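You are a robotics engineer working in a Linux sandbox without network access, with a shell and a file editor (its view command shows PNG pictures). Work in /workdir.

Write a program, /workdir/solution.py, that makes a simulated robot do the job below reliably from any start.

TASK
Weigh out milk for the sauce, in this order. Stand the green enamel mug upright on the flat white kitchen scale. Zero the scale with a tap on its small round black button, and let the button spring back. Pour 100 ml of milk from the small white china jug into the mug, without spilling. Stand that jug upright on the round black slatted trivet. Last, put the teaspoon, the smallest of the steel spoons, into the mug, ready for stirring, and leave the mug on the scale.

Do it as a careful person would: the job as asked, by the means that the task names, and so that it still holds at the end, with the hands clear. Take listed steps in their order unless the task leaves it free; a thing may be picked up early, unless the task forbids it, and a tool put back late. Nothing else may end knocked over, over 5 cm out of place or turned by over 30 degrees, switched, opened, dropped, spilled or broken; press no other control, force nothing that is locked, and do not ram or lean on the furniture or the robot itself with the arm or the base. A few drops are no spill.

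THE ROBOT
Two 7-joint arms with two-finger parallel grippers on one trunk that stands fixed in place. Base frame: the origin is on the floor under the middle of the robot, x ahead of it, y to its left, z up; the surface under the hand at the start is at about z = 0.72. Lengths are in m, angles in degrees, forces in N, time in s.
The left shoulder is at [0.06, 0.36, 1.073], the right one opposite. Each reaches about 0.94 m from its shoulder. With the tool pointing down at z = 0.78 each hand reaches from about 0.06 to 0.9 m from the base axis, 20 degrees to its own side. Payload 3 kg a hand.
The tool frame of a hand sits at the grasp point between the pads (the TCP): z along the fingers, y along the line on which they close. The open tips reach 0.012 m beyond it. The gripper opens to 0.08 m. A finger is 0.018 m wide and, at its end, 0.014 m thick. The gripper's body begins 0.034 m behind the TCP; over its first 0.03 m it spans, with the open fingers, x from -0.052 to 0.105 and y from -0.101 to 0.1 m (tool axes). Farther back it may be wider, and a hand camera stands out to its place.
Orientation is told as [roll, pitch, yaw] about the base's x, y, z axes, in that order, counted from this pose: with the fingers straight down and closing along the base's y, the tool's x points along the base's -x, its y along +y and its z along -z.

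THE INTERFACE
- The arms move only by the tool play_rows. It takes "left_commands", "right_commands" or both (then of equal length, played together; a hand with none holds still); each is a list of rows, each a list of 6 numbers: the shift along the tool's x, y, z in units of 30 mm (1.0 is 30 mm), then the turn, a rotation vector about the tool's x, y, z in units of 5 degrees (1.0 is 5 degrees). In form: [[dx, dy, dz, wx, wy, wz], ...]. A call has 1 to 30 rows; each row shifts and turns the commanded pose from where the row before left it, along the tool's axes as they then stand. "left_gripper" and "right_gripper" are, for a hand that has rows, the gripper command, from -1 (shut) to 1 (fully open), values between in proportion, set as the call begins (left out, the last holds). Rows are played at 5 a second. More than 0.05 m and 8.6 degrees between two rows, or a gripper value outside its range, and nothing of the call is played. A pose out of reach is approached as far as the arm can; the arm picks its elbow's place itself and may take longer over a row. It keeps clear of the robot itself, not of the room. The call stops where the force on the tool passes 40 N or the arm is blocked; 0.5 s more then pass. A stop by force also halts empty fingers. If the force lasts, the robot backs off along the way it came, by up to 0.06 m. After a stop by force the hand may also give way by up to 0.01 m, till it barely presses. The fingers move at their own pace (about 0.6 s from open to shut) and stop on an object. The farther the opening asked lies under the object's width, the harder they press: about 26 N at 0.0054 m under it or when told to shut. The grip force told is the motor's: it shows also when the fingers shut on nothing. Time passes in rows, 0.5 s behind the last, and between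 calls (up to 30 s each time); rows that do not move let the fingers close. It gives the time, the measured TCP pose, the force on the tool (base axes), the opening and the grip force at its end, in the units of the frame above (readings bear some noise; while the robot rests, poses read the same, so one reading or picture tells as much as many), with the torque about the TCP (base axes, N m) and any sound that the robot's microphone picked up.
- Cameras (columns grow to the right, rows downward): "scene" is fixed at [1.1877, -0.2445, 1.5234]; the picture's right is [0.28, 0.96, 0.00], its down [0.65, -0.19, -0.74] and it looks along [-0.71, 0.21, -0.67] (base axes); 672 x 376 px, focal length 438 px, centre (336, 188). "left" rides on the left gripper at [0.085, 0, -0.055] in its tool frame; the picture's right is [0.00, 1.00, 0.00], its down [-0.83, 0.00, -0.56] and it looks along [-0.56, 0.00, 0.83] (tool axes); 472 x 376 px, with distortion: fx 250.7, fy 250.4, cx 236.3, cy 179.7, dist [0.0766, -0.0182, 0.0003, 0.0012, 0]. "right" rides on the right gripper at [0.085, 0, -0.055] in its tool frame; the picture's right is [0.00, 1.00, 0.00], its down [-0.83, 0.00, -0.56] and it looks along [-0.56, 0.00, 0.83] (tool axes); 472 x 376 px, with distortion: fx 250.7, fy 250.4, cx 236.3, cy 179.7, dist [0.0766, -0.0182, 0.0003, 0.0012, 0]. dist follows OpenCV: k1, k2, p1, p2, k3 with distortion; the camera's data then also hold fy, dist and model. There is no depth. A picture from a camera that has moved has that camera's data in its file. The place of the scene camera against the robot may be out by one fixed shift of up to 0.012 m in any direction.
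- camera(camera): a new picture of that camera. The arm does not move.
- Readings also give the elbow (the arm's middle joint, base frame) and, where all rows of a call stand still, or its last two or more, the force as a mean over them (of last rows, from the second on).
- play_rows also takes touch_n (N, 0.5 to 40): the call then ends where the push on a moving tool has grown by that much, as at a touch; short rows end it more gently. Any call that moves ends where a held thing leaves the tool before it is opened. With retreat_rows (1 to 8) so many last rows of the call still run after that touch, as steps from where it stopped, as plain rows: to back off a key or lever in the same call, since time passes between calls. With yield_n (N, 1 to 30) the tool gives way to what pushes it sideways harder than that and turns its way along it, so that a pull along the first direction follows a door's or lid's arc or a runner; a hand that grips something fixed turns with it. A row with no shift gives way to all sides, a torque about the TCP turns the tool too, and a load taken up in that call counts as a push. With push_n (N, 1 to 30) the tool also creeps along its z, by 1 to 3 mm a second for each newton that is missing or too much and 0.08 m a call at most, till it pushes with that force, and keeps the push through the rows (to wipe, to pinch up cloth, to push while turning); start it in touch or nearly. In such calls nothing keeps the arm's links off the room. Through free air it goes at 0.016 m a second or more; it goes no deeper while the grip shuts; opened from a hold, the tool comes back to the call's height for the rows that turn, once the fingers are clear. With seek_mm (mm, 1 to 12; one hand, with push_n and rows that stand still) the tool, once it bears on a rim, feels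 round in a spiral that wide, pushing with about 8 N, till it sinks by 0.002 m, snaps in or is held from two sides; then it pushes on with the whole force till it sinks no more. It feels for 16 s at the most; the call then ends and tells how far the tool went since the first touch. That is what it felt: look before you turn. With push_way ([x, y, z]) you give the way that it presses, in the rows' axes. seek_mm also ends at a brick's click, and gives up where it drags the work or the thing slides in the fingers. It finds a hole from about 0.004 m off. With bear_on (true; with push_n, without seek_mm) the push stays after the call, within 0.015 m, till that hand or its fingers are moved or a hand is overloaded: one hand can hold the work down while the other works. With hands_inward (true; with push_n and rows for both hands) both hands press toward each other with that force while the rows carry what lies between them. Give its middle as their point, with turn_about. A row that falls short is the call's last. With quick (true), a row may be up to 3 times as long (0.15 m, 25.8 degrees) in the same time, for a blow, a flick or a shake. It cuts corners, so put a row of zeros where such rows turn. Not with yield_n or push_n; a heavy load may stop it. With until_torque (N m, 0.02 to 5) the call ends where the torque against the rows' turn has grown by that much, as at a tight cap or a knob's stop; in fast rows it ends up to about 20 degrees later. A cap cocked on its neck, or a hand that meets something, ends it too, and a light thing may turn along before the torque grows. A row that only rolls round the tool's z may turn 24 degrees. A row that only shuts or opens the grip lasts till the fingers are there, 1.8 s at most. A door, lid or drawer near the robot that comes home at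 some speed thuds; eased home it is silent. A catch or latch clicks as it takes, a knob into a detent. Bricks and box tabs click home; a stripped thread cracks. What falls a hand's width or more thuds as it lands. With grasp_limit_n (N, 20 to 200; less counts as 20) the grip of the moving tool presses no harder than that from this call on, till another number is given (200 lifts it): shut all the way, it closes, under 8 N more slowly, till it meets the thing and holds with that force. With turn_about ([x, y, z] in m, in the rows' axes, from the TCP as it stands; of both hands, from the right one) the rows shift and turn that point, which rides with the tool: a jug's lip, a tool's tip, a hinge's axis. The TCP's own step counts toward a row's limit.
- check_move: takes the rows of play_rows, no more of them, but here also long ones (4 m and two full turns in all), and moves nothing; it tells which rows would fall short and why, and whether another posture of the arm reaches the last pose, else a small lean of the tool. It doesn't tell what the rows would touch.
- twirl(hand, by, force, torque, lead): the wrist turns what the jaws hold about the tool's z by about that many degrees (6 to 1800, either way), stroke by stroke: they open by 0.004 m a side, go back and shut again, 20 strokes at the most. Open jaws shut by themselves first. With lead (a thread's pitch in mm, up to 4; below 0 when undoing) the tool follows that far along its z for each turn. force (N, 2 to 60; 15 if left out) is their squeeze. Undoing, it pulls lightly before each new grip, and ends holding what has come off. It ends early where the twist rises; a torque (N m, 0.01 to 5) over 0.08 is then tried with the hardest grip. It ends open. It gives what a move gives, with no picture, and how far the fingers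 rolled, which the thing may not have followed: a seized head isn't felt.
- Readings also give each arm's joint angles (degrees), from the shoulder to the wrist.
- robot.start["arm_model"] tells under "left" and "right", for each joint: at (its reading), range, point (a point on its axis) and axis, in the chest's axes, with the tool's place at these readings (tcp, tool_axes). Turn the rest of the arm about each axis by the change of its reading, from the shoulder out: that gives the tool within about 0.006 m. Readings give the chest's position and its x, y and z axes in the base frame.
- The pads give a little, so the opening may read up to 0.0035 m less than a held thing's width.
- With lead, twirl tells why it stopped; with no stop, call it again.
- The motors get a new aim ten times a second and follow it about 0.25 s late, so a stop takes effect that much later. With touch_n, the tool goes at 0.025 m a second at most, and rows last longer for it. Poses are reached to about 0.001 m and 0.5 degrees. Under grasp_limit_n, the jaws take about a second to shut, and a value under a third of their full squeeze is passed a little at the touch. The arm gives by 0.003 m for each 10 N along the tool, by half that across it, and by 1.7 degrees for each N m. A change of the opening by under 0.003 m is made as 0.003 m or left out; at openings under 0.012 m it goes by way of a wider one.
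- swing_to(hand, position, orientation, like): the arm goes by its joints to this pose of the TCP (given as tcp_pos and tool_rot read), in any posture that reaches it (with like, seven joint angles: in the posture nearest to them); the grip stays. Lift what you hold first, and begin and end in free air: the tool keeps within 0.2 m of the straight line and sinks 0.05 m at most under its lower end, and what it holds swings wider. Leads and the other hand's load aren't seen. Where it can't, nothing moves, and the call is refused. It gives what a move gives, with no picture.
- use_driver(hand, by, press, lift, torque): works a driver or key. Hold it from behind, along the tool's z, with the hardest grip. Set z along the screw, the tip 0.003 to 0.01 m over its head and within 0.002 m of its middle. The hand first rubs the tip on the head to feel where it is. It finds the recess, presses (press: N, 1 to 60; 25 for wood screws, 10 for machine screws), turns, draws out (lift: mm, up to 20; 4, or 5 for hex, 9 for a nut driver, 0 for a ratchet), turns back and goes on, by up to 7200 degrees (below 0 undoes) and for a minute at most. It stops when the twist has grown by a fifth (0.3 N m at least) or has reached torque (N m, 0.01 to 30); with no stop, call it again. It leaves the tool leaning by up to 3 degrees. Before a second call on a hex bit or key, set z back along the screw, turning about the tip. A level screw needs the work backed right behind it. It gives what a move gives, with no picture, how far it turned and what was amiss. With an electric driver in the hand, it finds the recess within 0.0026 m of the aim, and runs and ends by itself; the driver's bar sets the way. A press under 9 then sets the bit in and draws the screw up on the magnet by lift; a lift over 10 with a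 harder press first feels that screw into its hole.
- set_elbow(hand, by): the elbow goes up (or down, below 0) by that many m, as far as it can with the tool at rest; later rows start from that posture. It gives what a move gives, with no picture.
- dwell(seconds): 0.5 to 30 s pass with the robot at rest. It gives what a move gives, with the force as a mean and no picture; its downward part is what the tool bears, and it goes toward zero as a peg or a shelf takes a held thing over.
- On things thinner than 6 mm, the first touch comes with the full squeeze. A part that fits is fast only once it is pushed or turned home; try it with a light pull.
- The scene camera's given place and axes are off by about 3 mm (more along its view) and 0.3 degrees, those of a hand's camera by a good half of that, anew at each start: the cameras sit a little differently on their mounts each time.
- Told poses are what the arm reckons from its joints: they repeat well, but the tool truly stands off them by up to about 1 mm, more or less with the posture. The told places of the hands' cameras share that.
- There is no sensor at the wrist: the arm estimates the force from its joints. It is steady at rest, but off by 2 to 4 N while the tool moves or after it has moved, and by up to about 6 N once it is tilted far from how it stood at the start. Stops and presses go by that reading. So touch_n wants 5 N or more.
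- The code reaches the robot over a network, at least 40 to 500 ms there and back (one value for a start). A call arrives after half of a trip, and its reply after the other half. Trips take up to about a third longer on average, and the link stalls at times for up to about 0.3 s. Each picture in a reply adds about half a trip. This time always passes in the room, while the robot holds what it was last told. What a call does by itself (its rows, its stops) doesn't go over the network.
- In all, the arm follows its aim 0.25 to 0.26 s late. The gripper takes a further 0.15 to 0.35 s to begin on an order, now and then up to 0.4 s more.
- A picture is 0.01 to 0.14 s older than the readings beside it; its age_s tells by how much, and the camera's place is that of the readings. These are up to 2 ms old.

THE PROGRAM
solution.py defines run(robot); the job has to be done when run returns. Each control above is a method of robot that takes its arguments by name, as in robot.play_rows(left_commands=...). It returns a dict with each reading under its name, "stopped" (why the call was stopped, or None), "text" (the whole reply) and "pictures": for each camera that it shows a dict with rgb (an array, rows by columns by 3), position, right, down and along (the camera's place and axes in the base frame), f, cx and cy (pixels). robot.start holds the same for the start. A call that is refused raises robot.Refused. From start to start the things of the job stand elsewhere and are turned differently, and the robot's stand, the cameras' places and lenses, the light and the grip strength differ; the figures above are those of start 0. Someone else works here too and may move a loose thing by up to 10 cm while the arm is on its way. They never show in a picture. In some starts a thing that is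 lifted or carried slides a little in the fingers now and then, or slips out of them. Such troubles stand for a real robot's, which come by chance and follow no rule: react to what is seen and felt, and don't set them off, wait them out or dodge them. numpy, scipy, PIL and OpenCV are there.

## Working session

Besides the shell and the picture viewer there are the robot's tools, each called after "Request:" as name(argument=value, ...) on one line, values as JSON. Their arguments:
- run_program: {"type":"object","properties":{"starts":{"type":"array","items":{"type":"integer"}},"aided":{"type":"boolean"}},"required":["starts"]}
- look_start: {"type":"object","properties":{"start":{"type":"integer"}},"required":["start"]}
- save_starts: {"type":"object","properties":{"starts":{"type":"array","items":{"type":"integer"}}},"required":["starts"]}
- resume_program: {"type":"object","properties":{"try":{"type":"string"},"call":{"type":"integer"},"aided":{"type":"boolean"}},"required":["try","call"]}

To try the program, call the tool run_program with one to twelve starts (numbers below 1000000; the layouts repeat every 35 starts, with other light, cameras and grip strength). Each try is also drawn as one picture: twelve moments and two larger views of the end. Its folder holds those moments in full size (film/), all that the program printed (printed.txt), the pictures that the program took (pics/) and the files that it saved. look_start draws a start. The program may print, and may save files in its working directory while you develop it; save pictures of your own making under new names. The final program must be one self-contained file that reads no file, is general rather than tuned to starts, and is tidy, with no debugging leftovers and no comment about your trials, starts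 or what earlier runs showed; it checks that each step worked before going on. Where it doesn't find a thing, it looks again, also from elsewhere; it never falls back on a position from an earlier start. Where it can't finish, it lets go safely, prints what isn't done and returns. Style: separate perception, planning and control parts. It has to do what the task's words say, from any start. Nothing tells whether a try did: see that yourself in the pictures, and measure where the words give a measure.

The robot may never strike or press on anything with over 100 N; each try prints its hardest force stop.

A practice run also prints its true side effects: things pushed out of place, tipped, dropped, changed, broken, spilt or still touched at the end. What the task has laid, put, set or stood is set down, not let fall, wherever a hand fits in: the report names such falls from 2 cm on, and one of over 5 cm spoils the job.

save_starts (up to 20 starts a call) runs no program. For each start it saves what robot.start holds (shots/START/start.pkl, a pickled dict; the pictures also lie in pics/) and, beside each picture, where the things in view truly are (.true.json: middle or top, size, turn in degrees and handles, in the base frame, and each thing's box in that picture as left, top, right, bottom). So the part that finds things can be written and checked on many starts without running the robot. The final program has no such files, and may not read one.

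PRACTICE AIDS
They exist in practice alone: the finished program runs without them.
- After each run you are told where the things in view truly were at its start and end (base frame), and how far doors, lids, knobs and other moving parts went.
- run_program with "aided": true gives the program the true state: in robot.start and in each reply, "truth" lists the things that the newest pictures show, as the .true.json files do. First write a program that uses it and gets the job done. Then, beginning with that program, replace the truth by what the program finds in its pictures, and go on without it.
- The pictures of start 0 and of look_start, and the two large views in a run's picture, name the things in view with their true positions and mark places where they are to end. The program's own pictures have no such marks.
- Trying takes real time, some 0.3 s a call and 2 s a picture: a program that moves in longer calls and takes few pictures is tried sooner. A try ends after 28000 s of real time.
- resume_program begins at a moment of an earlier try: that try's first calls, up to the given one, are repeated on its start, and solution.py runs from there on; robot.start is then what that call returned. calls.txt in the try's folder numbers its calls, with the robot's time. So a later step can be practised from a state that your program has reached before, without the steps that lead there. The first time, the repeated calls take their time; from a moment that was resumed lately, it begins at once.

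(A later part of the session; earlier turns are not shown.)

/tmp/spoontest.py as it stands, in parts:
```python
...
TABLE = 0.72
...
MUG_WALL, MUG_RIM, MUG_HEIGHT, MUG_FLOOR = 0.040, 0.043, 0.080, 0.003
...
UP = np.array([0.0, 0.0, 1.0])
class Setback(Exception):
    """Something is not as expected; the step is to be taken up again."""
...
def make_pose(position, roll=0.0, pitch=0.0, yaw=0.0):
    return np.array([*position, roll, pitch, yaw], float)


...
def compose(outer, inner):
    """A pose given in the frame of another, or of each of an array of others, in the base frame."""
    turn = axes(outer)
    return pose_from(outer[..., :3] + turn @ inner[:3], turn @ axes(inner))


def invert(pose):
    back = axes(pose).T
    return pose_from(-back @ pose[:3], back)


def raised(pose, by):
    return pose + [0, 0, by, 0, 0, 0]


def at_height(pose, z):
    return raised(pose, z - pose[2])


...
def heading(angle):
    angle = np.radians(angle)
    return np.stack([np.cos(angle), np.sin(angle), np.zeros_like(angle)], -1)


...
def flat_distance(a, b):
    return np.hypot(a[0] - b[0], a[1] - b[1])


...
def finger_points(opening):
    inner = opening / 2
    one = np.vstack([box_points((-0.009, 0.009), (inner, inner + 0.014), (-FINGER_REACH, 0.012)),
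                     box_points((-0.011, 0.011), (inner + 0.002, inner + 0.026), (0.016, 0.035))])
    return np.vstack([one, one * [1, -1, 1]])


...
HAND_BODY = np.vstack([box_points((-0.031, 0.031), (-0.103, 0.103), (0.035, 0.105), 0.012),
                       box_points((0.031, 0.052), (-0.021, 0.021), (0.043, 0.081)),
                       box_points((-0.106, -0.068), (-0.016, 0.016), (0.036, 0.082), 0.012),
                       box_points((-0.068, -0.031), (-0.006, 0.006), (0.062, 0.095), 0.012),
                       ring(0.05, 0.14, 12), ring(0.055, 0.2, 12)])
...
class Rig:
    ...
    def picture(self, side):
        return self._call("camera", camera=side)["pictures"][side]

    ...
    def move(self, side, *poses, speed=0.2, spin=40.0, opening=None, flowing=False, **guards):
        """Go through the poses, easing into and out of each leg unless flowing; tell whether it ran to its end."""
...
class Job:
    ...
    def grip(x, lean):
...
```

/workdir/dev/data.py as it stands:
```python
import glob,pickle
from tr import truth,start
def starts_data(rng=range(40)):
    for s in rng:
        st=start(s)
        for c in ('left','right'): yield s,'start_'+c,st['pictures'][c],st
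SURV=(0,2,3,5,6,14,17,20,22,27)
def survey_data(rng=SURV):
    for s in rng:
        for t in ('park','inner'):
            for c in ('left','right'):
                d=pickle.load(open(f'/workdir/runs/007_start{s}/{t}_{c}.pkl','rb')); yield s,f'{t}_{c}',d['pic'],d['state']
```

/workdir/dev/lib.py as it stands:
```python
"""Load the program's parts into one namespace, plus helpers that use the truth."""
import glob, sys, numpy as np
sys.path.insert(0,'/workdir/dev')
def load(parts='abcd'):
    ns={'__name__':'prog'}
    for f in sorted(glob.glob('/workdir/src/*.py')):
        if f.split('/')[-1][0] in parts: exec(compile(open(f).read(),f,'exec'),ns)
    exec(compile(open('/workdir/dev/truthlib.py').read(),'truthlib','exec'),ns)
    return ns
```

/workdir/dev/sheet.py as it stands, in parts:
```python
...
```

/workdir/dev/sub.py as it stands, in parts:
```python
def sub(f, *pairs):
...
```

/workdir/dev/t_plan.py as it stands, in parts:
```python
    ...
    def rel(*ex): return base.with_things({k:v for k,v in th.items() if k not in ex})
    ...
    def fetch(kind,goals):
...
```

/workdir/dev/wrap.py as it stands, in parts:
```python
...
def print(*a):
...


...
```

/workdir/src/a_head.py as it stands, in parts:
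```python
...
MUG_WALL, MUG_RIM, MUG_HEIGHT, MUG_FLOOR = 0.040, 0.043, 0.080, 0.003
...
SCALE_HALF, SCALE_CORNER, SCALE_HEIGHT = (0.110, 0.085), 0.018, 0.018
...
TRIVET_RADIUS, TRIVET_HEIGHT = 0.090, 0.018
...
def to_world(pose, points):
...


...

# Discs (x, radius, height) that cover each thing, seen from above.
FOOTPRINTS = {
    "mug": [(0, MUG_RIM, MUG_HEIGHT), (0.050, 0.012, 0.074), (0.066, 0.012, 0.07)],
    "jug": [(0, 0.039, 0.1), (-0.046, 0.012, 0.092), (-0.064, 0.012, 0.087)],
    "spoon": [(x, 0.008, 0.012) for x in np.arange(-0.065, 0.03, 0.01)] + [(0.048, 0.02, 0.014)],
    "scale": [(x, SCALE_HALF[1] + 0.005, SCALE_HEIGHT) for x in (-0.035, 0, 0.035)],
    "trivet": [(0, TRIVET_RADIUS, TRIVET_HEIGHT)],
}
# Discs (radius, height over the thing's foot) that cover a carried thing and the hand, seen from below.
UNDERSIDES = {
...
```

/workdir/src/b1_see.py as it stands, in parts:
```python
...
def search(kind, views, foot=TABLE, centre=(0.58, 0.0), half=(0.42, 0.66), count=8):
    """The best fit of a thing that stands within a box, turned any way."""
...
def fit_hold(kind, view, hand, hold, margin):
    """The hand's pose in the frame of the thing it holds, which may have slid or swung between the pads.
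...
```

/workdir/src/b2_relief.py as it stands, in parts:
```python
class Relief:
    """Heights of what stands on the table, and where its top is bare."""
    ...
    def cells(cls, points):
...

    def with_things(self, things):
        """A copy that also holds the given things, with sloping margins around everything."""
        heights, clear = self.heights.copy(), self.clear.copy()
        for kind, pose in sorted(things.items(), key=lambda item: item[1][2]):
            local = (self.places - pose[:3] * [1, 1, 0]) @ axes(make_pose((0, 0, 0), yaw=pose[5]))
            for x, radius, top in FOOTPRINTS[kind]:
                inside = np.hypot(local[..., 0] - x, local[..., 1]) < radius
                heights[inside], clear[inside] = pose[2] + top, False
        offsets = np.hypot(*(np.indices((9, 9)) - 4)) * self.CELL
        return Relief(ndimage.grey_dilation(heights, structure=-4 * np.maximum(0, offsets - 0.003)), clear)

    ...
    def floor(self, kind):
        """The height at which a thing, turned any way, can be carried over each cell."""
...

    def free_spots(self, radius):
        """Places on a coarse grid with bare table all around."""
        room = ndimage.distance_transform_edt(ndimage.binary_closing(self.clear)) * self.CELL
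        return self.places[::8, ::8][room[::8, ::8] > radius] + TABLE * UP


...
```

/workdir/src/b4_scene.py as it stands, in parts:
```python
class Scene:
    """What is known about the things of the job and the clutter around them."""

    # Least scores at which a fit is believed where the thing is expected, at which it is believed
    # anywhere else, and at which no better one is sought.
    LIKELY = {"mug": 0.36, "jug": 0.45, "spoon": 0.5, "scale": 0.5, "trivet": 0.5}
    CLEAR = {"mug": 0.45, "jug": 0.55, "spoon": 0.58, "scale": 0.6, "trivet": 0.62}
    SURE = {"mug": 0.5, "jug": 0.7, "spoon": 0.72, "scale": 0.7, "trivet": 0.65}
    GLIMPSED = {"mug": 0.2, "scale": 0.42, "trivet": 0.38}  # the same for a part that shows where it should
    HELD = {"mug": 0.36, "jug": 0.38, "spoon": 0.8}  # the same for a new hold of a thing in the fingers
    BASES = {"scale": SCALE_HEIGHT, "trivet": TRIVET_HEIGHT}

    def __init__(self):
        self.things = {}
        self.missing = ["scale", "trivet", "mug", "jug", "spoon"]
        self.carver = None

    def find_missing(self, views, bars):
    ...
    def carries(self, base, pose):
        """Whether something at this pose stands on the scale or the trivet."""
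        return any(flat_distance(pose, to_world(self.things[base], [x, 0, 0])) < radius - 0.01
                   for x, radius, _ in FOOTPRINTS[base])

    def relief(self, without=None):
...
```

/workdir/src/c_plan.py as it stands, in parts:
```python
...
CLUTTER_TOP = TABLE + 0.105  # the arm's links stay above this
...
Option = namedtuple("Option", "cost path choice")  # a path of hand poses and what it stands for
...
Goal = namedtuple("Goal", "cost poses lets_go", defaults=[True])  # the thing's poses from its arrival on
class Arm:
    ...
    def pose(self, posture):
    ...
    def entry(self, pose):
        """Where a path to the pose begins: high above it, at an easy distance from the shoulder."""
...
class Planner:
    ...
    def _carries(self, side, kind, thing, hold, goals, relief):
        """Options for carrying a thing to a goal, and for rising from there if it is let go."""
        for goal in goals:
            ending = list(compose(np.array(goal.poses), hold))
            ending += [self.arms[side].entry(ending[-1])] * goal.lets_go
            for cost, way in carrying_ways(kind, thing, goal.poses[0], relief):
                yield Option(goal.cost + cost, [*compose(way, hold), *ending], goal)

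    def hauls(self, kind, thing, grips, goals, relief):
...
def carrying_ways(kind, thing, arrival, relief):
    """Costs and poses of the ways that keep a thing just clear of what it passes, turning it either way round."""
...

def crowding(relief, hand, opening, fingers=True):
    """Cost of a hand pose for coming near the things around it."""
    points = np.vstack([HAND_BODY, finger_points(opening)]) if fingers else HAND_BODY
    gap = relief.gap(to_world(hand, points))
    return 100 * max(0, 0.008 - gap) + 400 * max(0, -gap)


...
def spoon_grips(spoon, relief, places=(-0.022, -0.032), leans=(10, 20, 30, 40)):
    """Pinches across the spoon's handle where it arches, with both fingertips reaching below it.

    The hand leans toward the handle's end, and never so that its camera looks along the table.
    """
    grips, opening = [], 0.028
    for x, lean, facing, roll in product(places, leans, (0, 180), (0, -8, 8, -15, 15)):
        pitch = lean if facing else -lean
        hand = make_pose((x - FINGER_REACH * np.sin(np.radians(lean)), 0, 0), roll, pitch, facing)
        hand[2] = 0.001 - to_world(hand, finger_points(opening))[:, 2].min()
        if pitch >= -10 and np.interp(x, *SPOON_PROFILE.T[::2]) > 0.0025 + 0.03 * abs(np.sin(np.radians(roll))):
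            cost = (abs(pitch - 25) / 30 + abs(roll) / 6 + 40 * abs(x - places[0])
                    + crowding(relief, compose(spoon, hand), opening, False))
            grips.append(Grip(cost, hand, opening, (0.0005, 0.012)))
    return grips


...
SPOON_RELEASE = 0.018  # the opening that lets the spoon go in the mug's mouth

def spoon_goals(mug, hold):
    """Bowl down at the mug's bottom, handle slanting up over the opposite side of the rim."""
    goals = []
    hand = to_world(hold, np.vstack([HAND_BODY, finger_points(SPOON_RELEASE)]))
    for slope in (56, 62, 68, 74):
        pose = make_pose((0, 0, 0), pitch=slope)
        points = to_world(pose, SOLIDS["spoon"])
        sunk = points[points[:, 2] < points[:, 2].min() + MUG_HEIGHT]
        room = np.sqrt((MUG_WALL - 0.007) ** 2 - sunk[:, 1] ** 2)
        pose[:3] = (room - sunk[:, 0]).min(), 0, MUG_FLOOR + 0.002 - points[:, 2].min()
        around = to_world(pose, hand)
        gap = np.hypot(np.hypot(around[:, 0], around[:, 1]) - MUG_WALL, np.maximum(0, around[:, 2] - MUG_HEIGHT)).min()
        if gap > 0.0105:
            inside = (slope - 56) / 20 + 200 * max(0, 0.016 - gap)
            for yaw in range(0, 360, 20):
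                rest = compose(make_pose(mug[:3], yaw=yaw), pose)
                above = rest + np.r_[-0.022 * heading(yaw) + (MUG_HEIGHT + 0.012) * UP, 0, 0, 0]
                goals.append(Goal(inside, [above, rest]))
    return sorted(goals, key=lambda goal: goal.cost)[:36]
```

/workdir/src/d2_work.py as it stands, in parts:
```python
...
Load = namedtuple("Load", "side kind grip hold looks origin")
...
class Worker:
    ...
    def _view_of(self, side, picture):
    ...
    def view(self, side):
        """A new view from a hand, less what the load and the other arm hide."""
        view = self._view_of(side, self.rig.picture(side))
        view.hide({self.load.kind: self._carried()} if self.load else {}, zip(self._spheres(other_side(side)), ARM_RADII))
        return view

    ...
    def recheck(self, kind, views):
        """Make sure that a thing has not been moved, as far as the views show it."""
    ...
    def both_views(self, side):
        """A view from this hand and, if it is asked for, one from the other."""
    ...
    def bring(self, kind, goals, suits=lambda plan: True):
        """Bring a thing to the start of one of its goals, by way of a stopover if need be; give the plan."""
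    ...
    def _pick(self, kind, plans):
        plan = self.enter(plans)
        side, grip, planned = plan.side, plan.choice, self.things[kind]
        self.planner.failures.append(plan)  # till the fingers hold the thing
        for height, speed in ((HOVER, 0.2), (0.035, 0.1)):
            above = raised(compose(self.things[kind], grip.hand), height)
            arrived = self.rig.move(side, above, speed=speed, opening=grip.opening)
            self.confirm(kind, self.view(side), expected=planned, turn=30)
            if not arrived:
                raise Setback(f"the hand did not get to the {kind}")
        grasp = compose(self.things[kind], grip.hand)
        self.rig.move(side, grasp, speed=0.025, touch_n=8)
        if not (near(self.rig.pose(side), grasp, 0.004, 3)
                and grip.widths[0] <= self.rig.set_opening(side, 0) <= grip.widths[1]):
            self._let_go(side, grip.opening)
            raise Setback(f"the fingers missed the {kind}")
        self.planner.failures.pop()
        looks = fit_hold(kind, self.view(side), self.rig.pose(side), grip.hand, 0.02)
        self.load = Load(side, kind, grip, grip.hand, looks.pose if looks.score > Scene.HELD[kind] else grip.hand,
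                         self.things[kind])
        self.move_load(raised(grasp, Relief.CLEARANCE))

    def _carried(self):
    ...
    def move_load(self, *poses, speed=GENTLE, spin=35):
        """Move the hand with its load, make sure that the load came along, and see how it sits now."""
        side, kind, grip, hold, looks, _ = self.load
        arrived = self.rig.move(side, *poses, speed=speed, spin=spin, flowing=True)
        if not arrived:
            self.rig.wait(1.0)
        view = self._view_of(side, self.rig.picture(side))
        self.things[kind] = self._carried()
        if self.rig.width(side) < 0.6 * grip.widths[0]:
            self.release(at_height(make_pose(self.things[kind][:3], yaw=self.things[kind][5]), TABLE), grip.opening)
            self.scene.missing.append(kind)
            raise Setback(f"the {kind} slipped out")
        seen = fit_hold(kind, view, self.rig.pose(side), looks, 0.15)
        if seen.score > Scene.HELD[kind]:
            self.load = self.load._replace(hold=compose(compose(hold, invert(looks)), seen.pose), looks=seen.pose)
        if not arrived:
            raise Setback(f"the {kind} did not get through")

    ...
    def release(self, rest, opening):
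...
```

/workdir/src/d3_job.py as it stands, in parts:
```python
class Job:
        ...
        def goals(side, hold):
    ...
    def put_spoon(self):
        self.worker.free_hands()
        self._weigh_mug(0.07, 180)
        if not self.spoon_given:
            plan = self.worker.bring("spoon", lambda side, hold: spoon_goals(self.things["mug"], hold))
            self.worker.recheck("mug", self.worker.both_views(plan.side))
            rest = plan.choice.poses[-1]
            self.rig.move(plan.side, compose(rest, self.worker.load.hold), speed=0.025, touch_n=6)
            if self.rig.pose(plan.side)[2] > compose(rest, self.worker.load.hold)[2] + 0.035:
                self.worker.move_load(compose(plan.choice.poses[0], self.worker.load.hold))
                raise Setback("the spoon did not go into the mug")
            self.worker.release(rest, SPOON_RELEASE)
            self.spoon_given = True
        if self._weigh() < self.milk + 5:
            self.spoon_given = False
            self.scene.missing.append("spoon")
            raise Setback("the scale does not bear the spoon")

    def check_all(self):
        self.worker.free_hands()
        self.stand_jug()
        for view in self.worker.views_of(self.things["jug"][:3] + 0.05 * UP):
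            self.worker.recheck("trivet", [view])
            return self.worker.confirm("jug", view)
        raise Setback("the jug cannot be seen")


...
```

View /workdir/start0/pics/000_scene.png

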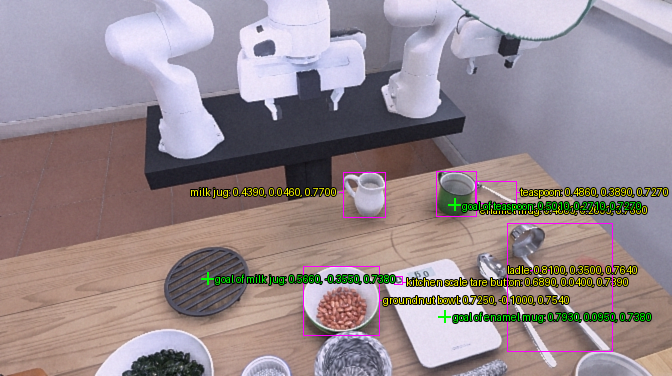

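```bash
cd /workdir; cat dev/t_plan.py; cat dev/lg.sh; cat dev/runlib.py; ls runs | tail -40
```

```text
import sys,time; from lib import load
globals().update(load('abc'))
from data import *
np.set_printoptions(precision=3,suppress=True,linewidth=200)
def best(ps): return min(ps,key=lambda p:p.cost) if ps else None
def desc(p): return 'NONE' if p is None else f'{p.side[0]}{p.cost:.1f}'
def both(ps): return '/'.join(desc(best([p for p in ps if p.side==sd])) for sd in SIDES)
for s in map(int,sys.argv[2:]):
    T=completed(truth(s)); st=start(s); t0=time.time()
    P=Planner(st); th={k:true_pose(T,k) for k in TRUE_NAMES}
    if th['scale'] is None: continue
    if sys.argv[1]=='c': base=Carver([view_of(pic,x,tag.split('_')[1]) for _,tag,pic,x in list(starts_data([s]))+list(survey_data([s]))],th).relief()
    else: base=true_relief(T)
    def rel(*ex): return base.with_things({k:v for k,v in th.items() if k not in ex})
    out=[s,th['scale'][:2]]
    def fetch(kind,goals):
        r=rel(kind); on=lambda pose:P.hauls(kind,pose,GRIPS[kind][0](pose,r),goals,r)
        ps=on(th[kind]); out.extend([kind,both(ps)])
        if not ps or ps[0].cost>6.5:
            t=time.time(); st=P.stopovers(on,th[kind],r); p2=P.hauls(kind,th[kind],GRIPS[kind][1](th[kind],r),lambda sd,h:st,r)
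            out.append(f'(stop {len(st)} {both(p2)} {p2[0].choice.hand.round(2).tolist() if p2 else 0} {time.time()-t:.0f}s)')
            if p2 and (not ps or p2[0].cost+2<ps[0].cost):
                ps=on(compose(p2[0].path[-2],invert(p2[0].choice.hand))); out.append(both(ps))
        return ps
    p=fetch('mug',lambda sd,h:mug_goals(th['scale'],P.shoulders))[0]
    th['mug']=compose(p.path[-2],invert(p.choice.hand))
    out+=['look',[desc(best(P.look('left',to_world(th['scale'],[-0.02,0,0.03]),t,0.24,40))) for t in ((0,-25,25),(45,70),(-45,-70))]]; r=rel(); ps=sum([P.tap(sd,th['scale'],r) for sd in SIDES],[]); out+=['tap',both(ps),best(ps).path[-1][3:]]
    pl=fetch('jug',lambda sd,h:pour_goals(th['mug'],h,P.arms[sd].shoulder)); r=rel('jug')
    for sd in SIDES:
      for p in [p for p in pl if p.side==sd][:3]:
        w=best(P.watch(p,th['scale'],th['mug']))
        out.append('w'+desc(w))
        if w:
            i=-len(POUR_TILTS)-1
            d=best(P.deliver(sd,'jug',p.path[i],p.choice.hand,p.joints[i],trivet_goals(th['trivet']),r))
            out.append('t'+desc(d)); break
    th['jug']=raised(th['trivet'],TRIVET_HEIGHT)
    ps=fetch('spoon',lambda sd,h:spoon_goals(th['mug'],h))
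    if ps: out+=[ps[0].choice.hand[3:],round(compose(ps[0].path[-2],invert(ps[0].choice.hand))[4])]
    print(*out,f'{time.time()-t0:.0f}s',flush=True)
#!/bin/bash
# lg.sh run from to [pattern]
awk -v a=$2 -v b=$3 '{n=substr($0,2,3)+0; if(n>=a&&n<=b)print}' /workdir/runs/$1/log.txt | grep -v "\] camera" | grep -E "${4:-.}" | sed -E 's/ +/ /g; s/play_rows/P/; s/the commanded pose is now the measured one//' | cut -c1-${W:-190}
import pickle, sys, cv2, glob
from lib import load
_main=__name__=='__main__'; ns=load('abcd'); globals().update(ns)
from sheet import sheet
np.set_printoptions(precision=4,suppress=True,linewidth=220)
def metas(run):
    M=pickle.load(open(f'/workdir/runs/{run}/meta.pkl','rb'))
    files=[f for f in sorted(glob.glob(f'/workdir/runs/{run}/pics/*.png'),key=lambda f:int(f.split('/')[-1].split('_')[0])) if not f.split('/')[-1].startswith('000')]
    files=files[len(files)-len(M):]
    for m,f in zip(M,files):
        assert m['side'] in f,(m['n'],f); m['file']=f
    return {m['n']:m for m in M}
def rview(run,m):
    rgb=cv2.imread(m['file'])[...,::-1]
    return View(dict(m['pic'],rgb=rgb),m['pose'],m['width'],offset_of(run,m['side']))
import functools
@functools.cache
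def offset_of(run,side):
    m=next(m for m in metas(run).values() if m['side']==side and m['width']>0.0795)
    first=glob.glob(f'/workdir/runs/{run}/pics/000_{side}.png')[0]
    return camera_offset(dict(m['pic'],rgb=cv2.imread(m['file'])[...,::-1]),m['pose'],dict(rgb=cv2.imread(first)[...,::-1]))
def label(im,t):
    im=np.ascontiguousarray(im); cv2.putText(im,str(t),(4,16),0,0.55,(0,0,255),2); return im
def warp(view,scale,res=0.0003):
    u,v=np.meshgrid(np.arange(-0.036,0.036,res),np.arange(-0.016,0.016,res))
    return view.sample(view.rgb,to_world(scale,SCALE_DISPLAY+np.dstack([-v,-u,0*u])))[...,::-1].astype(np.uint8)
if _main:
    ims=[]
    for a in sys.argv[2:]:
        run,nums=a.split(':'); M=metas(run)
        for n in nums.split(','):
            kinds=n.lstrip('0123456789'); n=int(n[:len(n)-len(kinds)]); m=M[n]; v=rview(run,m); th=[]
            if 'h' in kinds and m['load']: th.append((m['load'][1],compose(m['pose'],invert(m['load'][3]))))
            for c,k in zip('mjsct',('mug','jug','spoon','scale','trivet')):
                if c in kinds: th.append((k,m['things'][k]))
            ims.append(label(drawn(v,th,1) if kinds else v.rgb[...,::-1].astype(np.uint8),f'{run[-7:]} {n}'))
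    sheet(ims,int(sys.argv[1]),'/workdir/view/a.png')

import re
def states_from_log(run):
    out={}; cur={}
    for l in open(f'/workdir/runs/{run}/log.txt'):
        m=re.match(r'\[ *(\d+) +[\d.]+\] (play_rows|swing_to) (left|right) .*-> (\[[^\]]*\]).* q (\[[^\]]*\])',l)
        if m: cur[m[3]]=(np.array(eval(m[4])),np.radians(eval(m[5])))
        m=re.match(r'\[ *(\d+) ',l)
        if m: out[int(m[1])]=dict(cur)
    return out
_st=pickle.load(open('/workdir/shots/0/start.pkl','rb'))
ARMS={s:Arm(_st['arm_model'][s],np.array(_st['chest position']),np.array(_st['chest axes'])) for s in SIDES}
def masked(run,m,S):
    v=rview(run,m); o=other_side(m['side']); S=S[m['n']]
    v.hide({m['load'][1]:compose(S[m['load'][0]][0],invert(m['load'][3]))} if m['load'] else {},
           zip(ARMS[o].spheres(S[o][1][None])[0],ARM_RADII) if o in S else ())
    return v

def scene_at(run,n):
    """Planner and Scene as they stood at call n (carver from the survey's pictures)."""
    M=metas(run); ks=list(M); first=next(k for k in ks if len(M[k]['things'])==5)
    sc=Scene(); sc.missing=[]
    sc.carver=Carver([rview(run,M[k]) for k in ks if k<first],M[first]['things'])
    sc.things.update(M[min(k for k in ks if k>=n)]['things'] if n<=ks[-1] else M[ks[-1]]['things'])
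    return Planner(_st),sc,M
def show_relief(r,paths=(),name='/workdir/view/a.png'):
    im=cv2.applyColorMap(np.clip((r.heights-TABLE)*2200,0,255).astype(np.uint8),cv2.COLORMAP_VIRIDIS); im[~r.clear&(r.heights<=TABLE)]=90
    im=cv2.resize(im,None,fx=3,fy=3,interpolation=cv2.INTER_NEAREST)
    for p in paths:
        for q in p:
            i,j=Relief.cells(q); cv2.circle(im,(int(j*3),int(i*3)),3,(0,0,255),-1)
    im=np.ascontiguousarray(im[::-1,::-1])
    return im
017_start71
017_start74
017_start77
017_start79
017_start80
017_start81
017_start82
017_start83
017_start84
017_start86
017_start88
018_start71
018_start79
018_start80
018_start83
019_start79
020_start79
021_start79
022_start79
023_start79
024_start100
024_start101
024_start102
024_start104
024_start88
024_start89
024_start91
024_start92
024_start94
024_start96
024_start98
024_start99
025_start72
025_start73
025_start78
025_start79
025_start83
025_start90
025_start96
025_start97
```

```bash
cd /workdir; for r in runs/024_* runs/025_* runs/019* runs/02[0-3]*; do echo -n "${r#runs/}: "; grep "HOLD spoon" $r/log.txt | python3 -c "
import sys,re
o=[]
for l in sys.stdin:
    m=re.search(r'HOLD spoon ([\d.]+) \[([^\]]*)\] err \[([^\]]*)\] \[([^\]]*)\]',l)
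    if m:
        h=m[2].split(); e=m[3].split(); a=m[4].split()
        o.append(f'{float(m[1]):.2f}/{float(h[4]):.0f}/{float(a[1]):.0f}')
print(' '.join(o[:16]))
"; done; cat dev/t_slides.py
```

```text
024_start100: 0.76/25/-5 0.85/30/-0 0.88/30/-0 0.46/30/68 0.47/30/68
024_start101: 0.44/19/11 0.55/30/0 0.56/30/0 0.54/30/0 0.90/30/-0 1.00/30/-0 1.01/30/-0 0.44/30/62 0.41/30/62
024_start102: 0.83/12/-8 0.98/12/-8 1.00/12/-8 0.43/1/49 0.44/0/48
024_start104: 0.78/25/-5 0.90/30/0 0.89/30/0 0.45/9/47 0.45/3/41
024_start88: 0.44/19/12 0.57/30/0 0.56/30/0 0.86/11/-9 1.00/11/-9 1.00/11/-9 0.33/11/59 0.34/11/59
024_start89: 0.81/24/-6 0.97/24/-6 0.98/24/-6 0.42/24/62 0.47/24/62
024_start91: 0.43/17/12 0.54/30/0 0.53/30/0 0.56/30/-0 0.83/24/-6 0.99/24/-6 0.99/24/-6 0.32/33/72 0.28/36/75
024_start92: 0.82/11/-10 0.98/11/-10 1.00/11/-10 0.43/11/58 0.42/11/58
024_start94: 0.84/11/-9 0.95/11/-9 0.99/11/-9 0.16/11/59 0.15/16/64
024_start96: 0.82/12/-8 0.99/12/-8 0.99/12/-8 0.41/12/60 0.40/12/60
024_start98: 0.43/12/19 0.53/30/0 0.54/30/0 0.49/30/0 0.49/30/0 0.83/25/-5 0.99/25/-5 0.99/25/-5 0.46/25/63 0.45/25/63
024_start99: 0.43/38/-7 0.44/30/0 0.59/30/0 0.60/30/0 0.62/30/-0 0.85/15/-4 1.00/15/-4 1.00/15/-4 0.40/15/63 0.38/15/63
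025_start72: 0.79/23/-7 0.89/30/0 0.91/30/0 0.48/30/0 0.62/30/0 0.59/30/0 0.62/30/0 0.61/30/0 0.63/30/0 0.60/30/0 0.62/30/0 0.65/9/-0 0.64/10/0 0.54/-3/-13
025_start73: 0.81/-0/-10 1.03/-0/-11 1.02/-0/-10 0.49/15/15 0.59/0/-0 0.41/0/-0 0.48/0/0 0.49/0/0
025_start78: 0.79/23/-7 0.90/30/-0 0.92/30/-0
025_start79: 0.79/22/-8 0.90/30/-0 0.93/30/-0
025_start83: 0.82/23/-7 0.98/23/-7 0.98/23/-7
025_start90: 0.77/21/-9 0.89/30/-0 0.91/30/-1 0.86/-0/-10 0.86/2/-8 0.89/-9/-19 0.91/-9/-19 1.03/-9/-8 1.06/-9/-8 0.43/13/17 0.41/17/13 0.51/30/0 0.51/30/0 0.54/30/0 0.80/30/-0 0.93/30/-0
025_start96: 0.84/11/-10 0.99/11/-10 0.99/11/-10
025_start97: 0.76/23/-8 0.90/30/-0 0.77/22/-8 0.91/30/-0 0.92/30/-0
019_start79: 0.71/21/-9 0.85/21/-9 0.87/21/-9 0.89/21/-9 0.89/21/-9
020_start79: 
021_start79: 
022_start79: 
023_start79: 
from runlib import *
names={'spoon':'teaspoon','mug':'enamel mug','jug':'milk jug'}
for d in sorted(sum([glob.glob(f'/workdir/runs/{p}*') for p in sys.argv[2:]],[])):
    run=d.split('/')[-1]
    try: M=pickle.load(open(d+'/meta.pkl','rb'))
    except Exception: continue
    ref={}; out=[]
    for m in M:
        if not m['load']: ref={}; continue
        side,kind=m['load'][:2]; t=m['truth'].get(names[kind])
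        if kind not in sys.argv[1] or not t or 'handles' not in t: continue
        H=invert(m['poses'][side]); c=to_world(H,np.array(t['centre'])); h=to_world(H,np.array(t['handles'][0]))
        if kind in ref:
            dc=c-ref[kind][0]; dh=h-ref[kind][1]
            if np.linalg.norm(dc)>0.0035: out.append(f"{m['n']}:{kind} dc {(dc*1000).round()} dh {(dh*1000).round()}"); ref[kind]=(c,h)
        else: ref[kind]=(c,h)
    if out: print(run,'; '.join(out)[:700])grep: runs/020_start79/log.txt: No such file or directory
grep: runs/021_start79/log.txt: No such file or directory
grep: runs/022_start79/log.txt: No such file or directory
grep: runs/023_start79/log.txt: No such file or directory
```

```bash
cd /workdir/dev; python t_slides.py spoon 01 024 025 | cut -c1-420; cat sub.py
```

```text
def sub(f, *pairs):
    s=open(f).read()
    for a,b in pairs:
        assert s.count(a)==1,(f,a,s.count(a))
        s=s.replace(a,b)
    open(f,'w').write(s)Traceback (most recent call last):
  File "/workdir/dev/t_slides.py", line 12, in <module>
    H=invert(m['poses'][side]); c=to_world(H,np.array(t['centre'])); h=to_world(H,np.array(t['handles'][0]))
             ~^^^^^^^^^
KeyError: 'poses'
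```

```bash
cd /workdir/dev; python t_slides.py spoon 014 015 016 017 018 019 024 025 2>&1 | cut -c1-420
```

```text
014_start37 254:spoon dc [ 2.  1. -3.] dh [ 0.  1. -2.]
014_start41 212:spoon dc [-17.  18. -44.] dh [-18.  12. -43.]; 244:spoon dc [-18.  13. -53.] dh [-18.  11. -53.]
014_start52 208:spoon dc [-28. -28. -91.] dh [-28. -29. -91.]
014_start58 216:spoon dc [  31.  -12. -187.] dh [  32.  -15. -205.]; 245:spoon dc [  3.   1. -10.] dh [ 2.  0. -7.]
014_start62 208:spoon dc [ 3.  2. -8.] dh [ 2.  1. -5.]
017_start70 191:spoon dc [ 14.  13. -87.] dh [ 15.  12. -95.]
017_start74 202:spoon dc [ 2.  2. -3.] dh [ 1.  2. -3.]
017_start82 223:spoon dc [ 26.   7. -23.] dh [ 27.   5. -26.]
017_start88 202:spoon dc [ 25.  24. -26.] dh [ 25.  23. -27.]; 229:spoon dc [ 17.  30. -34.] dh [ 19.  29. -38.]; 282:spoon dc [ -43.    6. -157.] dh [ -47.    6. -179.]
024_start88 190:spoon dc [  7.  17. -25.] dh [  7.  21. -25.]
024_start98 225:spoon dc [-3.  0. -3.] dh [-4. -0. -2.]
024_start99 251:spoon dc [ 4.  0. -3.] dh [ 4.  0. -1.]
025_start72 65:spoon dc [  37.    0. -155.] dh [  39.    2. -169.]; 67:spoon dc [-163. -162.   37.] dh [-167. -162.   29.]; 146:spoon dc [-78.  13. -60.] dh [-78.  15. -64.]
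025_start73 66:spoon dc [ -79.  -13. -123.] dh [ -83.  -23. -133.]; 68:spoon dc [-113.  -71.  139.] dh [-117.  -59.  129.]
025_start78 74:spoon dc [  34.   -2. -165.] dh [  35.    5. -177.]; 76:spoon dc [-198.  -66.   88.] dh [-200.  -67.   82.]
025_start79 70:spoon dc [ -11.  -20. -177.] dh [ -15.  -27. -198.]; 72:spoon dc [-50. -50.  20.] dh [-51. -50.  19.]
025_start83 80:spoon dc [  -9.  -34. -164.] dh [ -12.  -39. -185.]; 82:spoon dc [-62. -42.  14.] dh [-65. -41.  10.]
025_start90 66:spoon dc [  15.   -3. -134.] dh [  16.   -2. -147.]; 68:spoon dc [-257.  -95.  103.] dh [-261.  -95.   94.]; 208:spoon dc [-51.   0. -82.] dh [-49.   1. -84.]
025_start96 68:spoon dc [-73.  -1. -73.] dh [-72.  -1. -77.]
025_start97 59:spoon dc [ 29.   1. -38.] dh [ 28.   1. -37.]; 88:spoon dc [  -2.  -51. -177.] dh [  -0.  -49. -195.]; 90:spoon dc [-131.  -94.   64.] dh [-133.  -94.   60.]
```

```bash
cd /workdir; cp -r src dev/src_before_B; cat > /tmp/p1.py <<'EOF'
import sys; sys.path.insert(0,'/workdir/dev')
from sub import sub
sub('/workdir/src/b4_scene.py',
 ('''    HELD = {"mug": 0.36, "jug": 0.38, "spoon": 0.8}  # the same for a new hold of a thing in the fingers''',
  '''    HELD = {"mug": 0.36, "jug": 0.38}  # the same for a new hold in the fingers; the spoon is too thin to tell'''))
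sub('/workdir/src/b2_relief.py',
 ('''    def free_spots(self, radius):
        """Places on a coarse grid with bare table all around."""
        room = ndimage.distance_transform_edt(ndimage.binary_closing(self.clear)) * self.CELL
        return self.places[::8, ::8][room[::8, ::8] > radius] + TABLE * UP
''','''    def _room(self):
        """How far the bare table reaches around each cell."""
        return ndimage.distance_transform_edt(ndimage.binary_closing(self.clear)) * self.CELL

    def free_spots(self, radius):
        """Places on a coarse grid with bare table all around."""
        return self.places[::8, ::8][self._room()[::8, ::8] > radius] + TABLE * UP

    def clearing(self, point):
        """A place near the point with a wide stretch of bare table around it, and nothing tall in between."""
        places = self.places[::2, ::2].reshape(-1, 3)
        tallest = self.floor("spoon")[self.cells(np.linspace(places, point[:3], 12)[:-1])].max(0)
        costs = (flat_distance(places.T, point) + 4 * np.maximum(0, 0.13 - self._room()[::2, ::2].ravel())
                 + 10 * np.maximum(0, tallest - CLUTTER_TOP))
        return places[costs.argmin()] + TABLE * UP
'''))
EOF
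echo
```

```text
(no output)
```

```bash
cd /workdir; cat > /tmp/p1.py <<'EOF'
import sys; sys.path.insert(0,'/workdir/dev')
from sub import sub
sub('/workdir/src/b4_scene.py',
 ('''    HELD = {"mug": 0.36, "jug": 0.38, "spoon": 0.8}  # the same for a new hold of a thing in the fingers''',
  '''    HELD = {"mug": 0.36, "jug": 0.38}  # the same for a new hold in the fingers; the spoon is too thin to tell'''))
sub('/workdir/src/b2_relief.py',
 ('''    def free_spots(self, radius):
        """Places on a coarse grid with bare table all around."""
        room = ndimage.distance_transform_edt(ndimage.binary_closing(self.clear)) * self.CELL
        return self.places[::8, ::8][room[::8, ::8] > radius] + TABLE * UP
''','''    def _room(self):
        """How far the bare table reaches around each cell."""
        return ndimage.distance_transform_edt(ndimage.binary_closing(self.clear)) * self.CELL

    def free_spots(self, radius):
        """Places on a coarse grid with bare table all around."""
        return self.places[::8, ::8][self._room()[::8, ::8] > radius] + TABLE * UP

    def clearing(self, kind, point):
        """A wide stretch of bare table near the point, at the height that takes a thing straight there."""
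        costs = flat_distance(np.moveaxis(self.places, 2, 0), point) + 4 * np.maximum(0, 0.13 - self._room())
        place = self.places[np.unravel_index(costs.argmin(), self.SHAPE)]
        return place + self.floor(kind)[self.cells(np.linspace(place, point, 40))].max() * UP
'''))
sub('/workdir/src/c_plan.py',
 ('''            ending = list(compose(np.array(goal.poses), hold))
            ending += [self.arms[side].entry(ending[-1])] * goal.lets_go
            for cost, way in carrying_ways(kind, thing, goal.poses[0], relief):
                yield Option(goal.cost + cost, [*compose(way, hold), *ending], goal)
''','''            ending, goal_cost = list(compose(np.array(goal.poses), hold)), goal.cost
            if goal.lets_go:
                goal_cost += crowding(relief, ending[-1])
                ending.append(self.arms[side].entry(ending[-1]))
            for cost, way in carrying_ways(kind, thing, goal.poses[0], relief):
                yield Option(goal_cost + cost, [*compose(way, hold), *ending], goal)
'''),
 ('''def crowding(relief, hand, opening, fingers=True):
    """Cost of a hand pose for coming near the things around it."""
    points = np.vstack([HAND_BODY, finger_points(opening)]) if fingers else HAND_BODY
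''','''def crowding(relief, hand, opening=None):
    """Cost of a hand pose for coming near the things around it; the fingers count if their opening is given."""
    points = HAND_BODY if opening is None else np.vstack([HAND_BODY, finger_points(opening)])
'''),
 ('''            cost = (abs(pitch - 25) / 30 + abs(roll) / 6 + 40 * abs(x - places[0])
                    + crowding(relief, compose(spoon, hand), opening, False))
''','''            cost = abs(pitch - 25) / 30 + abs(roll) / 6 + 40 * abs(x - places[0]) + crowding(relief, compose(spoon, hand))
'''),
 ('''def spoon_goals(mug, hold):
    """Bowl down at the mug's bottom, handle slanting up over the opposite side of the rim."""
''','''def spoon_goals(mug, hold, clearing):
    """Bowl down at the mug's bottom, handle slanting up over the opposite side of the rim.

    The spoon gets its slant over the clearing, from where it goes level to above the mug's mouth.
    """
'''),
 ('''        pose[:3] = (room - sunk[:, 0]).min(), 0, MUG_FLOOR + 0.002 - points[:, 2].min()
''','''        pose[:3] = (room - sunk[:, 0]).min(), 0, MUG_FLOOR + 0.002 - points[:, 2].min()
        height = clearing[2] - points[:, 2].min()
'''),
 ('''                above = rest + np.r_[-0.022 * heading(yaw) + (MUG_HEIGHT + 0.012) * UP, 0, 0, 0]
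                goals.append(Goal(inside, [above, rest]))
''','''                ready, above = (at_height(make_pose(place, pitch=slope, yaw=yaw), height)
                                for place in (clearing + 0.04 * heading(yaw), rest[:3] - 0.022 * heading(yaw)))
                goals.append(Goal(inside, [ready, above, rest]))
'''))
sub('/workdir/src/d2_work.py',
 ('''        looks = fit_hold(kind, self.view(side), self.rig.pose(side), grip.hand, 0.02)
        self.load = Load(side, kind, grip, grip.hand, looks.pose if looks.score > Scene.HELD[kind] else grip.hand,
                         self.things[kind])
        self.move_load(raised(grasp, Relief.CLEARANCE))
''','''        self.load = Load(side, kind, grip, grip.hand, self._seen_hold(side, kind, grip.hand, 0.02), self.things[kind])
        self.move_load(raised(grasp, Relief.CLEARANCE))

    def _seen_hold(self, side, kind, hold, margin):
        """The hold as the hand's camera has it now, or as it was if the camera cannot tell."""
        if kind not in Scene.HELD:
            return hold
        seen = fit_hold(kind, self._view_of(side, self.rig.picture(side)), self.rig.pose(side), hold, margin)
        return seen.pose if seen.score > Scene.HELD[kind] else hold
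'''),
 ('''        view = self._view_of(side, self.rig.picture(side))
        self.things[kind] = self._carried()
''','''        seen = self._seen_hold(side, kind, looks, 0.15)
        self.things[kind] = self._carried()
'''),
 ('''        seen = fit_hold(kind, view, self.rig.pose(side), looks, 0.15)
        if seen.score > Scene.HELD[kind]:
            self.load = self.load._replace(hold=compose(compose(hold, invert(looks)), seen.pose), looks=seen.pose)
''','''        self.load = self.load._replace(hold=compose(compose(hold, invert(looks)), seen), looks=seen)
'''))
sub('/workdir/src/d3_job.py',
 ('''            plan = self.worker.bring("spoon", lambda side, hold: spoon_goals(self.things["mug"], hold))
            self.worker.recheck("mug", self.worker.both_views(plan.side))
            rest = plan.choice.poses[-1]
            self.rig.move(plan.side, compose(rest, self.worker.load.hold), speed=0.025, touch_n=6)
            if self.rig.pose(plan.side)[2] > compose(rest, self.worker.load.hold)[2] + 0.035:
                self.worker.move_load(compose(plan.choice.poses[0], self.worker.load.hold))
                raise Setback("the spoon did not go into the mug")
            self.worker.release(rest, SPOON_RELEASE)
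            self.spoon_given = True
''','''            mug = self.things["mug"]
            clearing = self.scene.relief(without="spoon").clearing("spoon", mug[:3])
            plan = self.worker.bring("spoon", lambda side, hold: spoon_goals(mug, hold, clearing))
            try:
                self._lower_spoon(plan.side, *plan.choice.poses[1:])
            except Setback:
                if self.worker.load or flat_distance(self.things["spoon"], mug) > MUG_WALL:
                    raise
                self.scene.missing.remove("spoon")  # it slipped out over the mug's mouth
            self.spoon_given = True
'''),
 ('''    def check_all(self):
''','''    def _lower_spoon(self, side, above, rest):
        hand_above, hand_at_rest = compose(np.array([above, rest]), self.worker.load.hold)
        self.worker.move_load(hand_above, speed=0.2)
        self.worker.recheck("mug", self.worker.both_views(side))
        self.rig.move(side, hand_at_rest, speed=0.025, touch_n=6)
        if self.rig.pose(side)[2] > hand_at_rest[2] + 0.035:
            self.worker.move_load(hand_above)
            raise Setback("the spoon did not go into the mug")
        self.worker.release(rest, SPOON_RELEASE)

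    def check_all(self):
'''))
sub('/workdir/dev/t_plan.py',
 ('''    ps=fetch('spoon',lambda sd,h:spoon_goals(th['mug'],h))
    if ps: out+=[ps[0].choice.hand[3:],round(compose(ps[0].path[-2],invert(ps[0].choice.hand))[4])]
''','''    cl=rel('spoon').clearing('spoon',th['mug'][:3])
    ps=fetch('spoon',lambda sd,h:spoon_goals(th['mug'],h,cl))
    if ps: out+=[ps[0].choice.hand[3:],round(compose(ps[0].path[-2],invert(ps[0].choice.hand))[4]),'cl',(cl-th['mug'][:3]),round(crowding(rel('spoon'),ps[0].path[-2]),1)]
'''))
EOF
python /tmp/p1.py && cd dev && export OMP_NUM_THREADS=1 && (python t_plan.py t $(seq 0 2 34) > /tmp/pa.txt 2>&1 & python t_plan.py t $(seq 1 2 33) > /tmp/pb.txt 2>&1; wait); sort -n /tmp/pa.txt /tmp/pb.txt | sed -E 's/^([0-9]+) .* (mug [^ ]+( \(stop[^)]*\))?).*(spoon.*)/\1 \2 \4/; s/ +/ /g' | cut -c1-200
```

```text
0 mug l1.8/r4.0 spoon l2.0/NONE [ 0. 40. 180.] 68 cl [-0.25 0.075 0.1 ] 0 6s
1 mug l2.1/r1.8 spoon l4.3/r5.7 [ 0. -10. 0.] 74 cl [-0.25 0.075 0.1 ] 0 9s
2 mug l1.5/NONE spoon l1.5/r3.6 [ 0. 30. 180.] 68 cl [-0.25 -0.075 0.1 ] 0 17s
3 mug l2.4/NONE spoon l2.8/NONE [ 0. 20. 180.] 68 cl [-0.23 0.067 0.1 ] 0 5s
4 mug l2.2/r1.9 spoon l10.4/NONE (stop 12 l6.4/NONE [-0.02, 0.0, 0.02, 8.0, 30.0, 180.0] 19s) l7.9/r1.9 [ 0. 40. 180.] 68 cl [-0.25 -0.075 0.1 ] 0 29s
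5 mug l1.6/r1.6 spoon l24.3/NONE (stop 12 l7.1/r17.5 [0.02, 0.0, 0.02, 15.0, 30.0, 0.0] 20s) l8.0/r1.9 [ 0. 40. 180.] 68 cl [-0.25 -0.075 0.1 ] 0 30s
6 mug l4.3/r2.9 spoon NONE/NONE (stop 12 l3.4/NONE [-0.0, 0.0, 0.02, 0.0, 30.0, 0.0] 20s) l1.9/r4.7 [ 0. 20. 180.] 68 cl [-0.25 -0.075 0.1 ] 0 29s
7 mug l1.8/r1.7 spoon l6.7/r4.6 [ 0. 30. 180.] 62 cl [-0.25 -0.075 0.1 ] 0 9s
8 mug l1.6/NONE spoon l2.0/NONE [ 0. 30. 180.] 68 cl [-0.23 0.067 0.1 ] 0 5s
9 mug l2.0/r2.0 spoon l1.6/r4.7 [ 0. 30. 180.] 68 cl [-0.25 -0.075 0.1 ] 0 10s
10 mug l2.3/r2.3 spoon l9.2/NONE (stop 12 l4.4/NONE [-0.02, 0.0, 0.02, 0.0, 30.0, 180.0] 18s) l1.9/r2.5 [ 0. 20. 180.] 68 cl [-0.25 -0.075 0.1 ] 0 27s
11 mug l2.2/r2.2 spoon l6.7/r3.8 [ 0. 10. 180.] 74 cl [-0.25 0.075 0.1 ] 0 16s
12 mug l1.9/r1.9 spoon l8.3/NONE (stop 12 l3.1/NONE [-0.0, 0.0, 0.02, 0.0, 30.0, 0.0] 18s) l1.9/r1.9 [ 0. 30. 180.] 68 cl [-0.25 0.075 0.1 ] 0 28s
13 mug l2.3/r4.0 spoon l1.8/r6.7 [ 0. 30. 180.] 68 cl [-0.25 -0.075 0.1 ] 0 8s
14 mug l1.6/r1.6 spoon l6.2/NONE [ 0. 20. 180.] 68 cl [-0.25 -0.075 0.1 ] 0 8s
15 mug l3.6/r5.7 spoon l10.7/NONE (stop 12 l3.4/NONE [-0.0, 0.0, 0.02, 0.0, 30.0, 0.0] 18s) l1.6/r3.5 [ 0. 30. 180.] 68 cl [-0.25 -0.075 0.1 ] 0 24s
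16 mug l2.1/r2.4 spoon l6.3/NONE [ 0. 40. 180.] 62 cl [-0.25 0.075 0.1 ] 0 7s
17 mug l2.5/r2.5 spoon l12.4/NONE (stop 12 l2.8/NONE [-0.0, 0.0, 0.02, 0.0, 30.0, 0.0] 20s) l1.5/r1.8 [ 0. 30. 180.] 68 cl [-0.25 0.075 0.1 ] 0 31s
18 mug l2.3/r2.4 spoon l9.6/NONE (stop 12 l2.9/NONE [-0.0, 0.0, 0.02, 0.0, 30.0, 0.0] 18s) l2.0/r2.4 [ 0. 30. 180.] 68 cl [-0.25 -0.075 0.1 ] 0 28s
19 mug l2.0/NONE spoon l1.8/NONE [ 0. 30. 180.] 68 cl [-0.25 -0.075 0.1 ] 0 6s
20 mug l1.5/NONE spoon l1.7/NONE [ 0. 30. 180.] 68 cl [-0.25 0.075 0.1 ] 0 14s
21 mug l2.6/r2.8 spoon l7.1/NONE (stop 12 l3.9/NONE [-0.0, 0.0, 0.02, 0.0, 30.0, 0.0] 19s) l1.9/r2.4 [ 0. 20. 180.] 68 cl [-0.25 -0.075 0.1 ] 0 27s
22 mug l2.8/r2.2 spoon l7.8/r9.8 (stop 12 l3.7/r7.9 [-0.01, 0.0, 0.02, 0.0, 20.0, 180.0] 20s) l2.3/r2.4 [ 0. 30. 180.] 68 cl [-0.25 0.075 0.1 ] 0 30s
23 mug l1.6/r1.8 spoon NONE/NONE (stop 12 l3.1/NONE [-0.0, 0.0, 0.02, 0.0, 30.0, 0.0] 19s) l1.9/r2.4 [ 0. 20. 180.] 68 cl [-0.25 -0.075 0.1 ] 0 29s
24 mug l2.9/r2.4 spoon l2.3/r3.9 [ 0. 20. 180.] 68 cl [-0.25 -0.075 0.1 ] 0 8s
25 mug l2.3/r2.5 spoon NONE/NONE (stop 12 l3.9/NONE [-0.0, 0.0, 0.02, 0.0, 30.0, 0.0] 19s) l1.9/r2.4 [ 0. 20. 180.] 68 cl [-0.25 -0.075 0.1 ] 0 28s
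26 mug l1.9/r2.0 spoon l2.0/r8.3 [ 0. 20. 180.] 68 cl [-0.25 -0.075 0.1 ] 0 9s
27 mug l1.8/NONE spoon l1.4/NONE [ 0. 30. 180.] 68 cl [-0.236 0.071 0.1 ] 0 5s
28 mug l2.9/r2.9 spoon l11.7/NONE (stop 12 l3.3/NONE [-0.01, 0.0, 0.02, 0.0, 20.0, 0.0] 17s) l1.8/r2.3 [ 0. 30. 180.] 68 cl [-0.25 -0.075 0.1 ] 0 26s
29 mug l2.7/r4.8 spoon NONE/NONE (stop 12 l4.8/NONE [0.02, 0.0, 0.02, 0.0, 30.0, 0.0] 19s) l1.9/r2.4 [ 0. 20. 180.] 68 cl [-0.25 -0.075 0.1 ] 0 27s
30 mug l2.7/r2.9 spoon l6.5/NONE [ 0. 30. 180.] 62 cl [-0.25 -0.075 0.1 ] 0 7s
31 mug l1.9/r2.0 spoon NONE/NONE (stop 12 l3.3/NONE [-0.0, 0.0, 0.02, 0.0, 30.0, 0.0] 18s) l2.0/r2.4 [ 0. 30. 180.] 68 cl [-0.25 -0.075 0.1 ] 0 27s
32 mug l2.5/r2.2 spoon l2.4/r10.1 [ 0. 20. 180.] 68 cl [-0.25 -0.075 0.1 ] 0 8s
33 mug l2.8/NONE spoon l5.5/NONE [ 0. 40. 180.] 62 cl [-0.25 -0.075 0.1 ] 0 5s
34 mug l2.2/NONE spoon l4.4/NONE [ 0. 40. 180.] 68 cl [-0.25 -0.075 0.1 ] 0 5s
```

```bash
cd /workdir; cat > /tmp/p2.py <<'EOF'
import sys; sys.path.insert(0,'/workdir/dev')
from sub import sub
sub('/workdir/src/a_head.py',
 ('''# Discs (x, radius, height) that cover each thing, seen from above.
FOOTPRINTS = {
    "mug": [(0, MUG_RIM, MUG_HEIGHT), (0.050, 0.012, 0.074), (0.066, 0.012, 0.07)],
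    "jug": [(0, 0.039, 0.1), (-0.046, 0.012, 0.092), (-0.064, 0.012, 0.087)],
    "spoon": [(x, 0.008, 0.012) for x in np.arange(-0.065, 0.03, 0.01)] + [(0.048, 0.02, 0.014)],
    "scale": [(x, SCALE_HALF[1] + 0.005, SCALE_HEIGHT) for x in (-0.035, 0, 0.035)],
    "trivet": [(0, TRIVET_RADIUS, TRIVET_HEIGHT)],
}
''','''# Discs (x, y, radius, height) that cover each thing, seen from above.
FOOTPRINTS = {
    "mug": [(0, 0, MUG_RIM, MUG_HEIGHT), (0.050, 0, 0.012, 0.074), (0.066, 0, 0.012, 0.07)],
    "jug": [(0, 0, 0.039, 0.1), (-0.046, 0, 0.012, 0.092), (-0.064, 0, 0.012, 0.087)],
    "spoon": [(x, 0, 0.008, 0.012) for x in np.arange(-0.065, 0.03, 0.01)] + [(0.048, 0, 0.02, 0.014)],
    "scale": [(x, y, 0.043, SCALE_HEIGHT) for x in np.linspace(-0.074, 0.074, 5) for y in (-0.048, 0, 0.048)],
    "trivet": [(0, 0, TRIVET_RADIUS, TRIVET_HEIGHT)],
}
'''))
sub('/workdir/src/b2_relief.py',
 ('''            for x, radius, top in FOOTPRINTS[kind]:
                inside = np.hypot(local[..., 0] - x, local[..., 1]) < radius
''','''            for x, y, radius, top in FOOTPRINTS[kind]:
                inside = np.hypot(local[..., 0] - x, local[..., 1] - y) < radius
'''))
sub('/workdir/src/b4_scene.py',
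 ('''        return any(flat_distance(pose, to_world(self.things[base], [x, 0, 0])) < radius - 0.01
                   for x, radius, _ in FOOTPRINTS[base])
''','''        return flat_distance(pose, self.things[base]) < SCALE_HALF[1]
'''))
EOF
python /tmp/p2.py; grep -n FOOTPRINTS src/*.py dev/*.py; cd dev; export OMP_NUM_THREADS=1; python t_plan.py t 0 5 | sed -E 's/ +/ /g' | cut -c1-330; cd ..; ./build.sh dev
```

```text
src/a_head.py:187:FOOTPRINTS = {
src/b2_relief.py:26:            for x, y, radius, top in FOOTPRINTS[kind]:
0 [0.775 0.095] mug l1.8/r3.9 look ['l0.0', 'l0.6', 'l0.6'] tap l0.8/r0.8 [-11. 0. 50.] jug l3.6/NONE wr5.6 tNONE spoon l2.0/NONE [ 0. 40. 180.] 68 cl [-0.255 -0. 0.1 ] 0 5s
5 [0.625 0.145] mug l1.6/r1.6 look ['l0.0', 'l0.6', 'l0.6'] tap l0.8/r0.6 [-11. 0. 50.] jug l2.6/r2.6 wr5.6 tNONE wl5.5 tr6.5 spoon l24.2/NONE (stop 12 l6.9/r17.2 [0.02, 0.0, 0.02, 15.0, 30.0, 0.0] 19s) l3.2/r1.6 [ 0. 30. 180.] 68 cl [-0.255 0. 0.1 ] 0 28s
2069 solution.py
```

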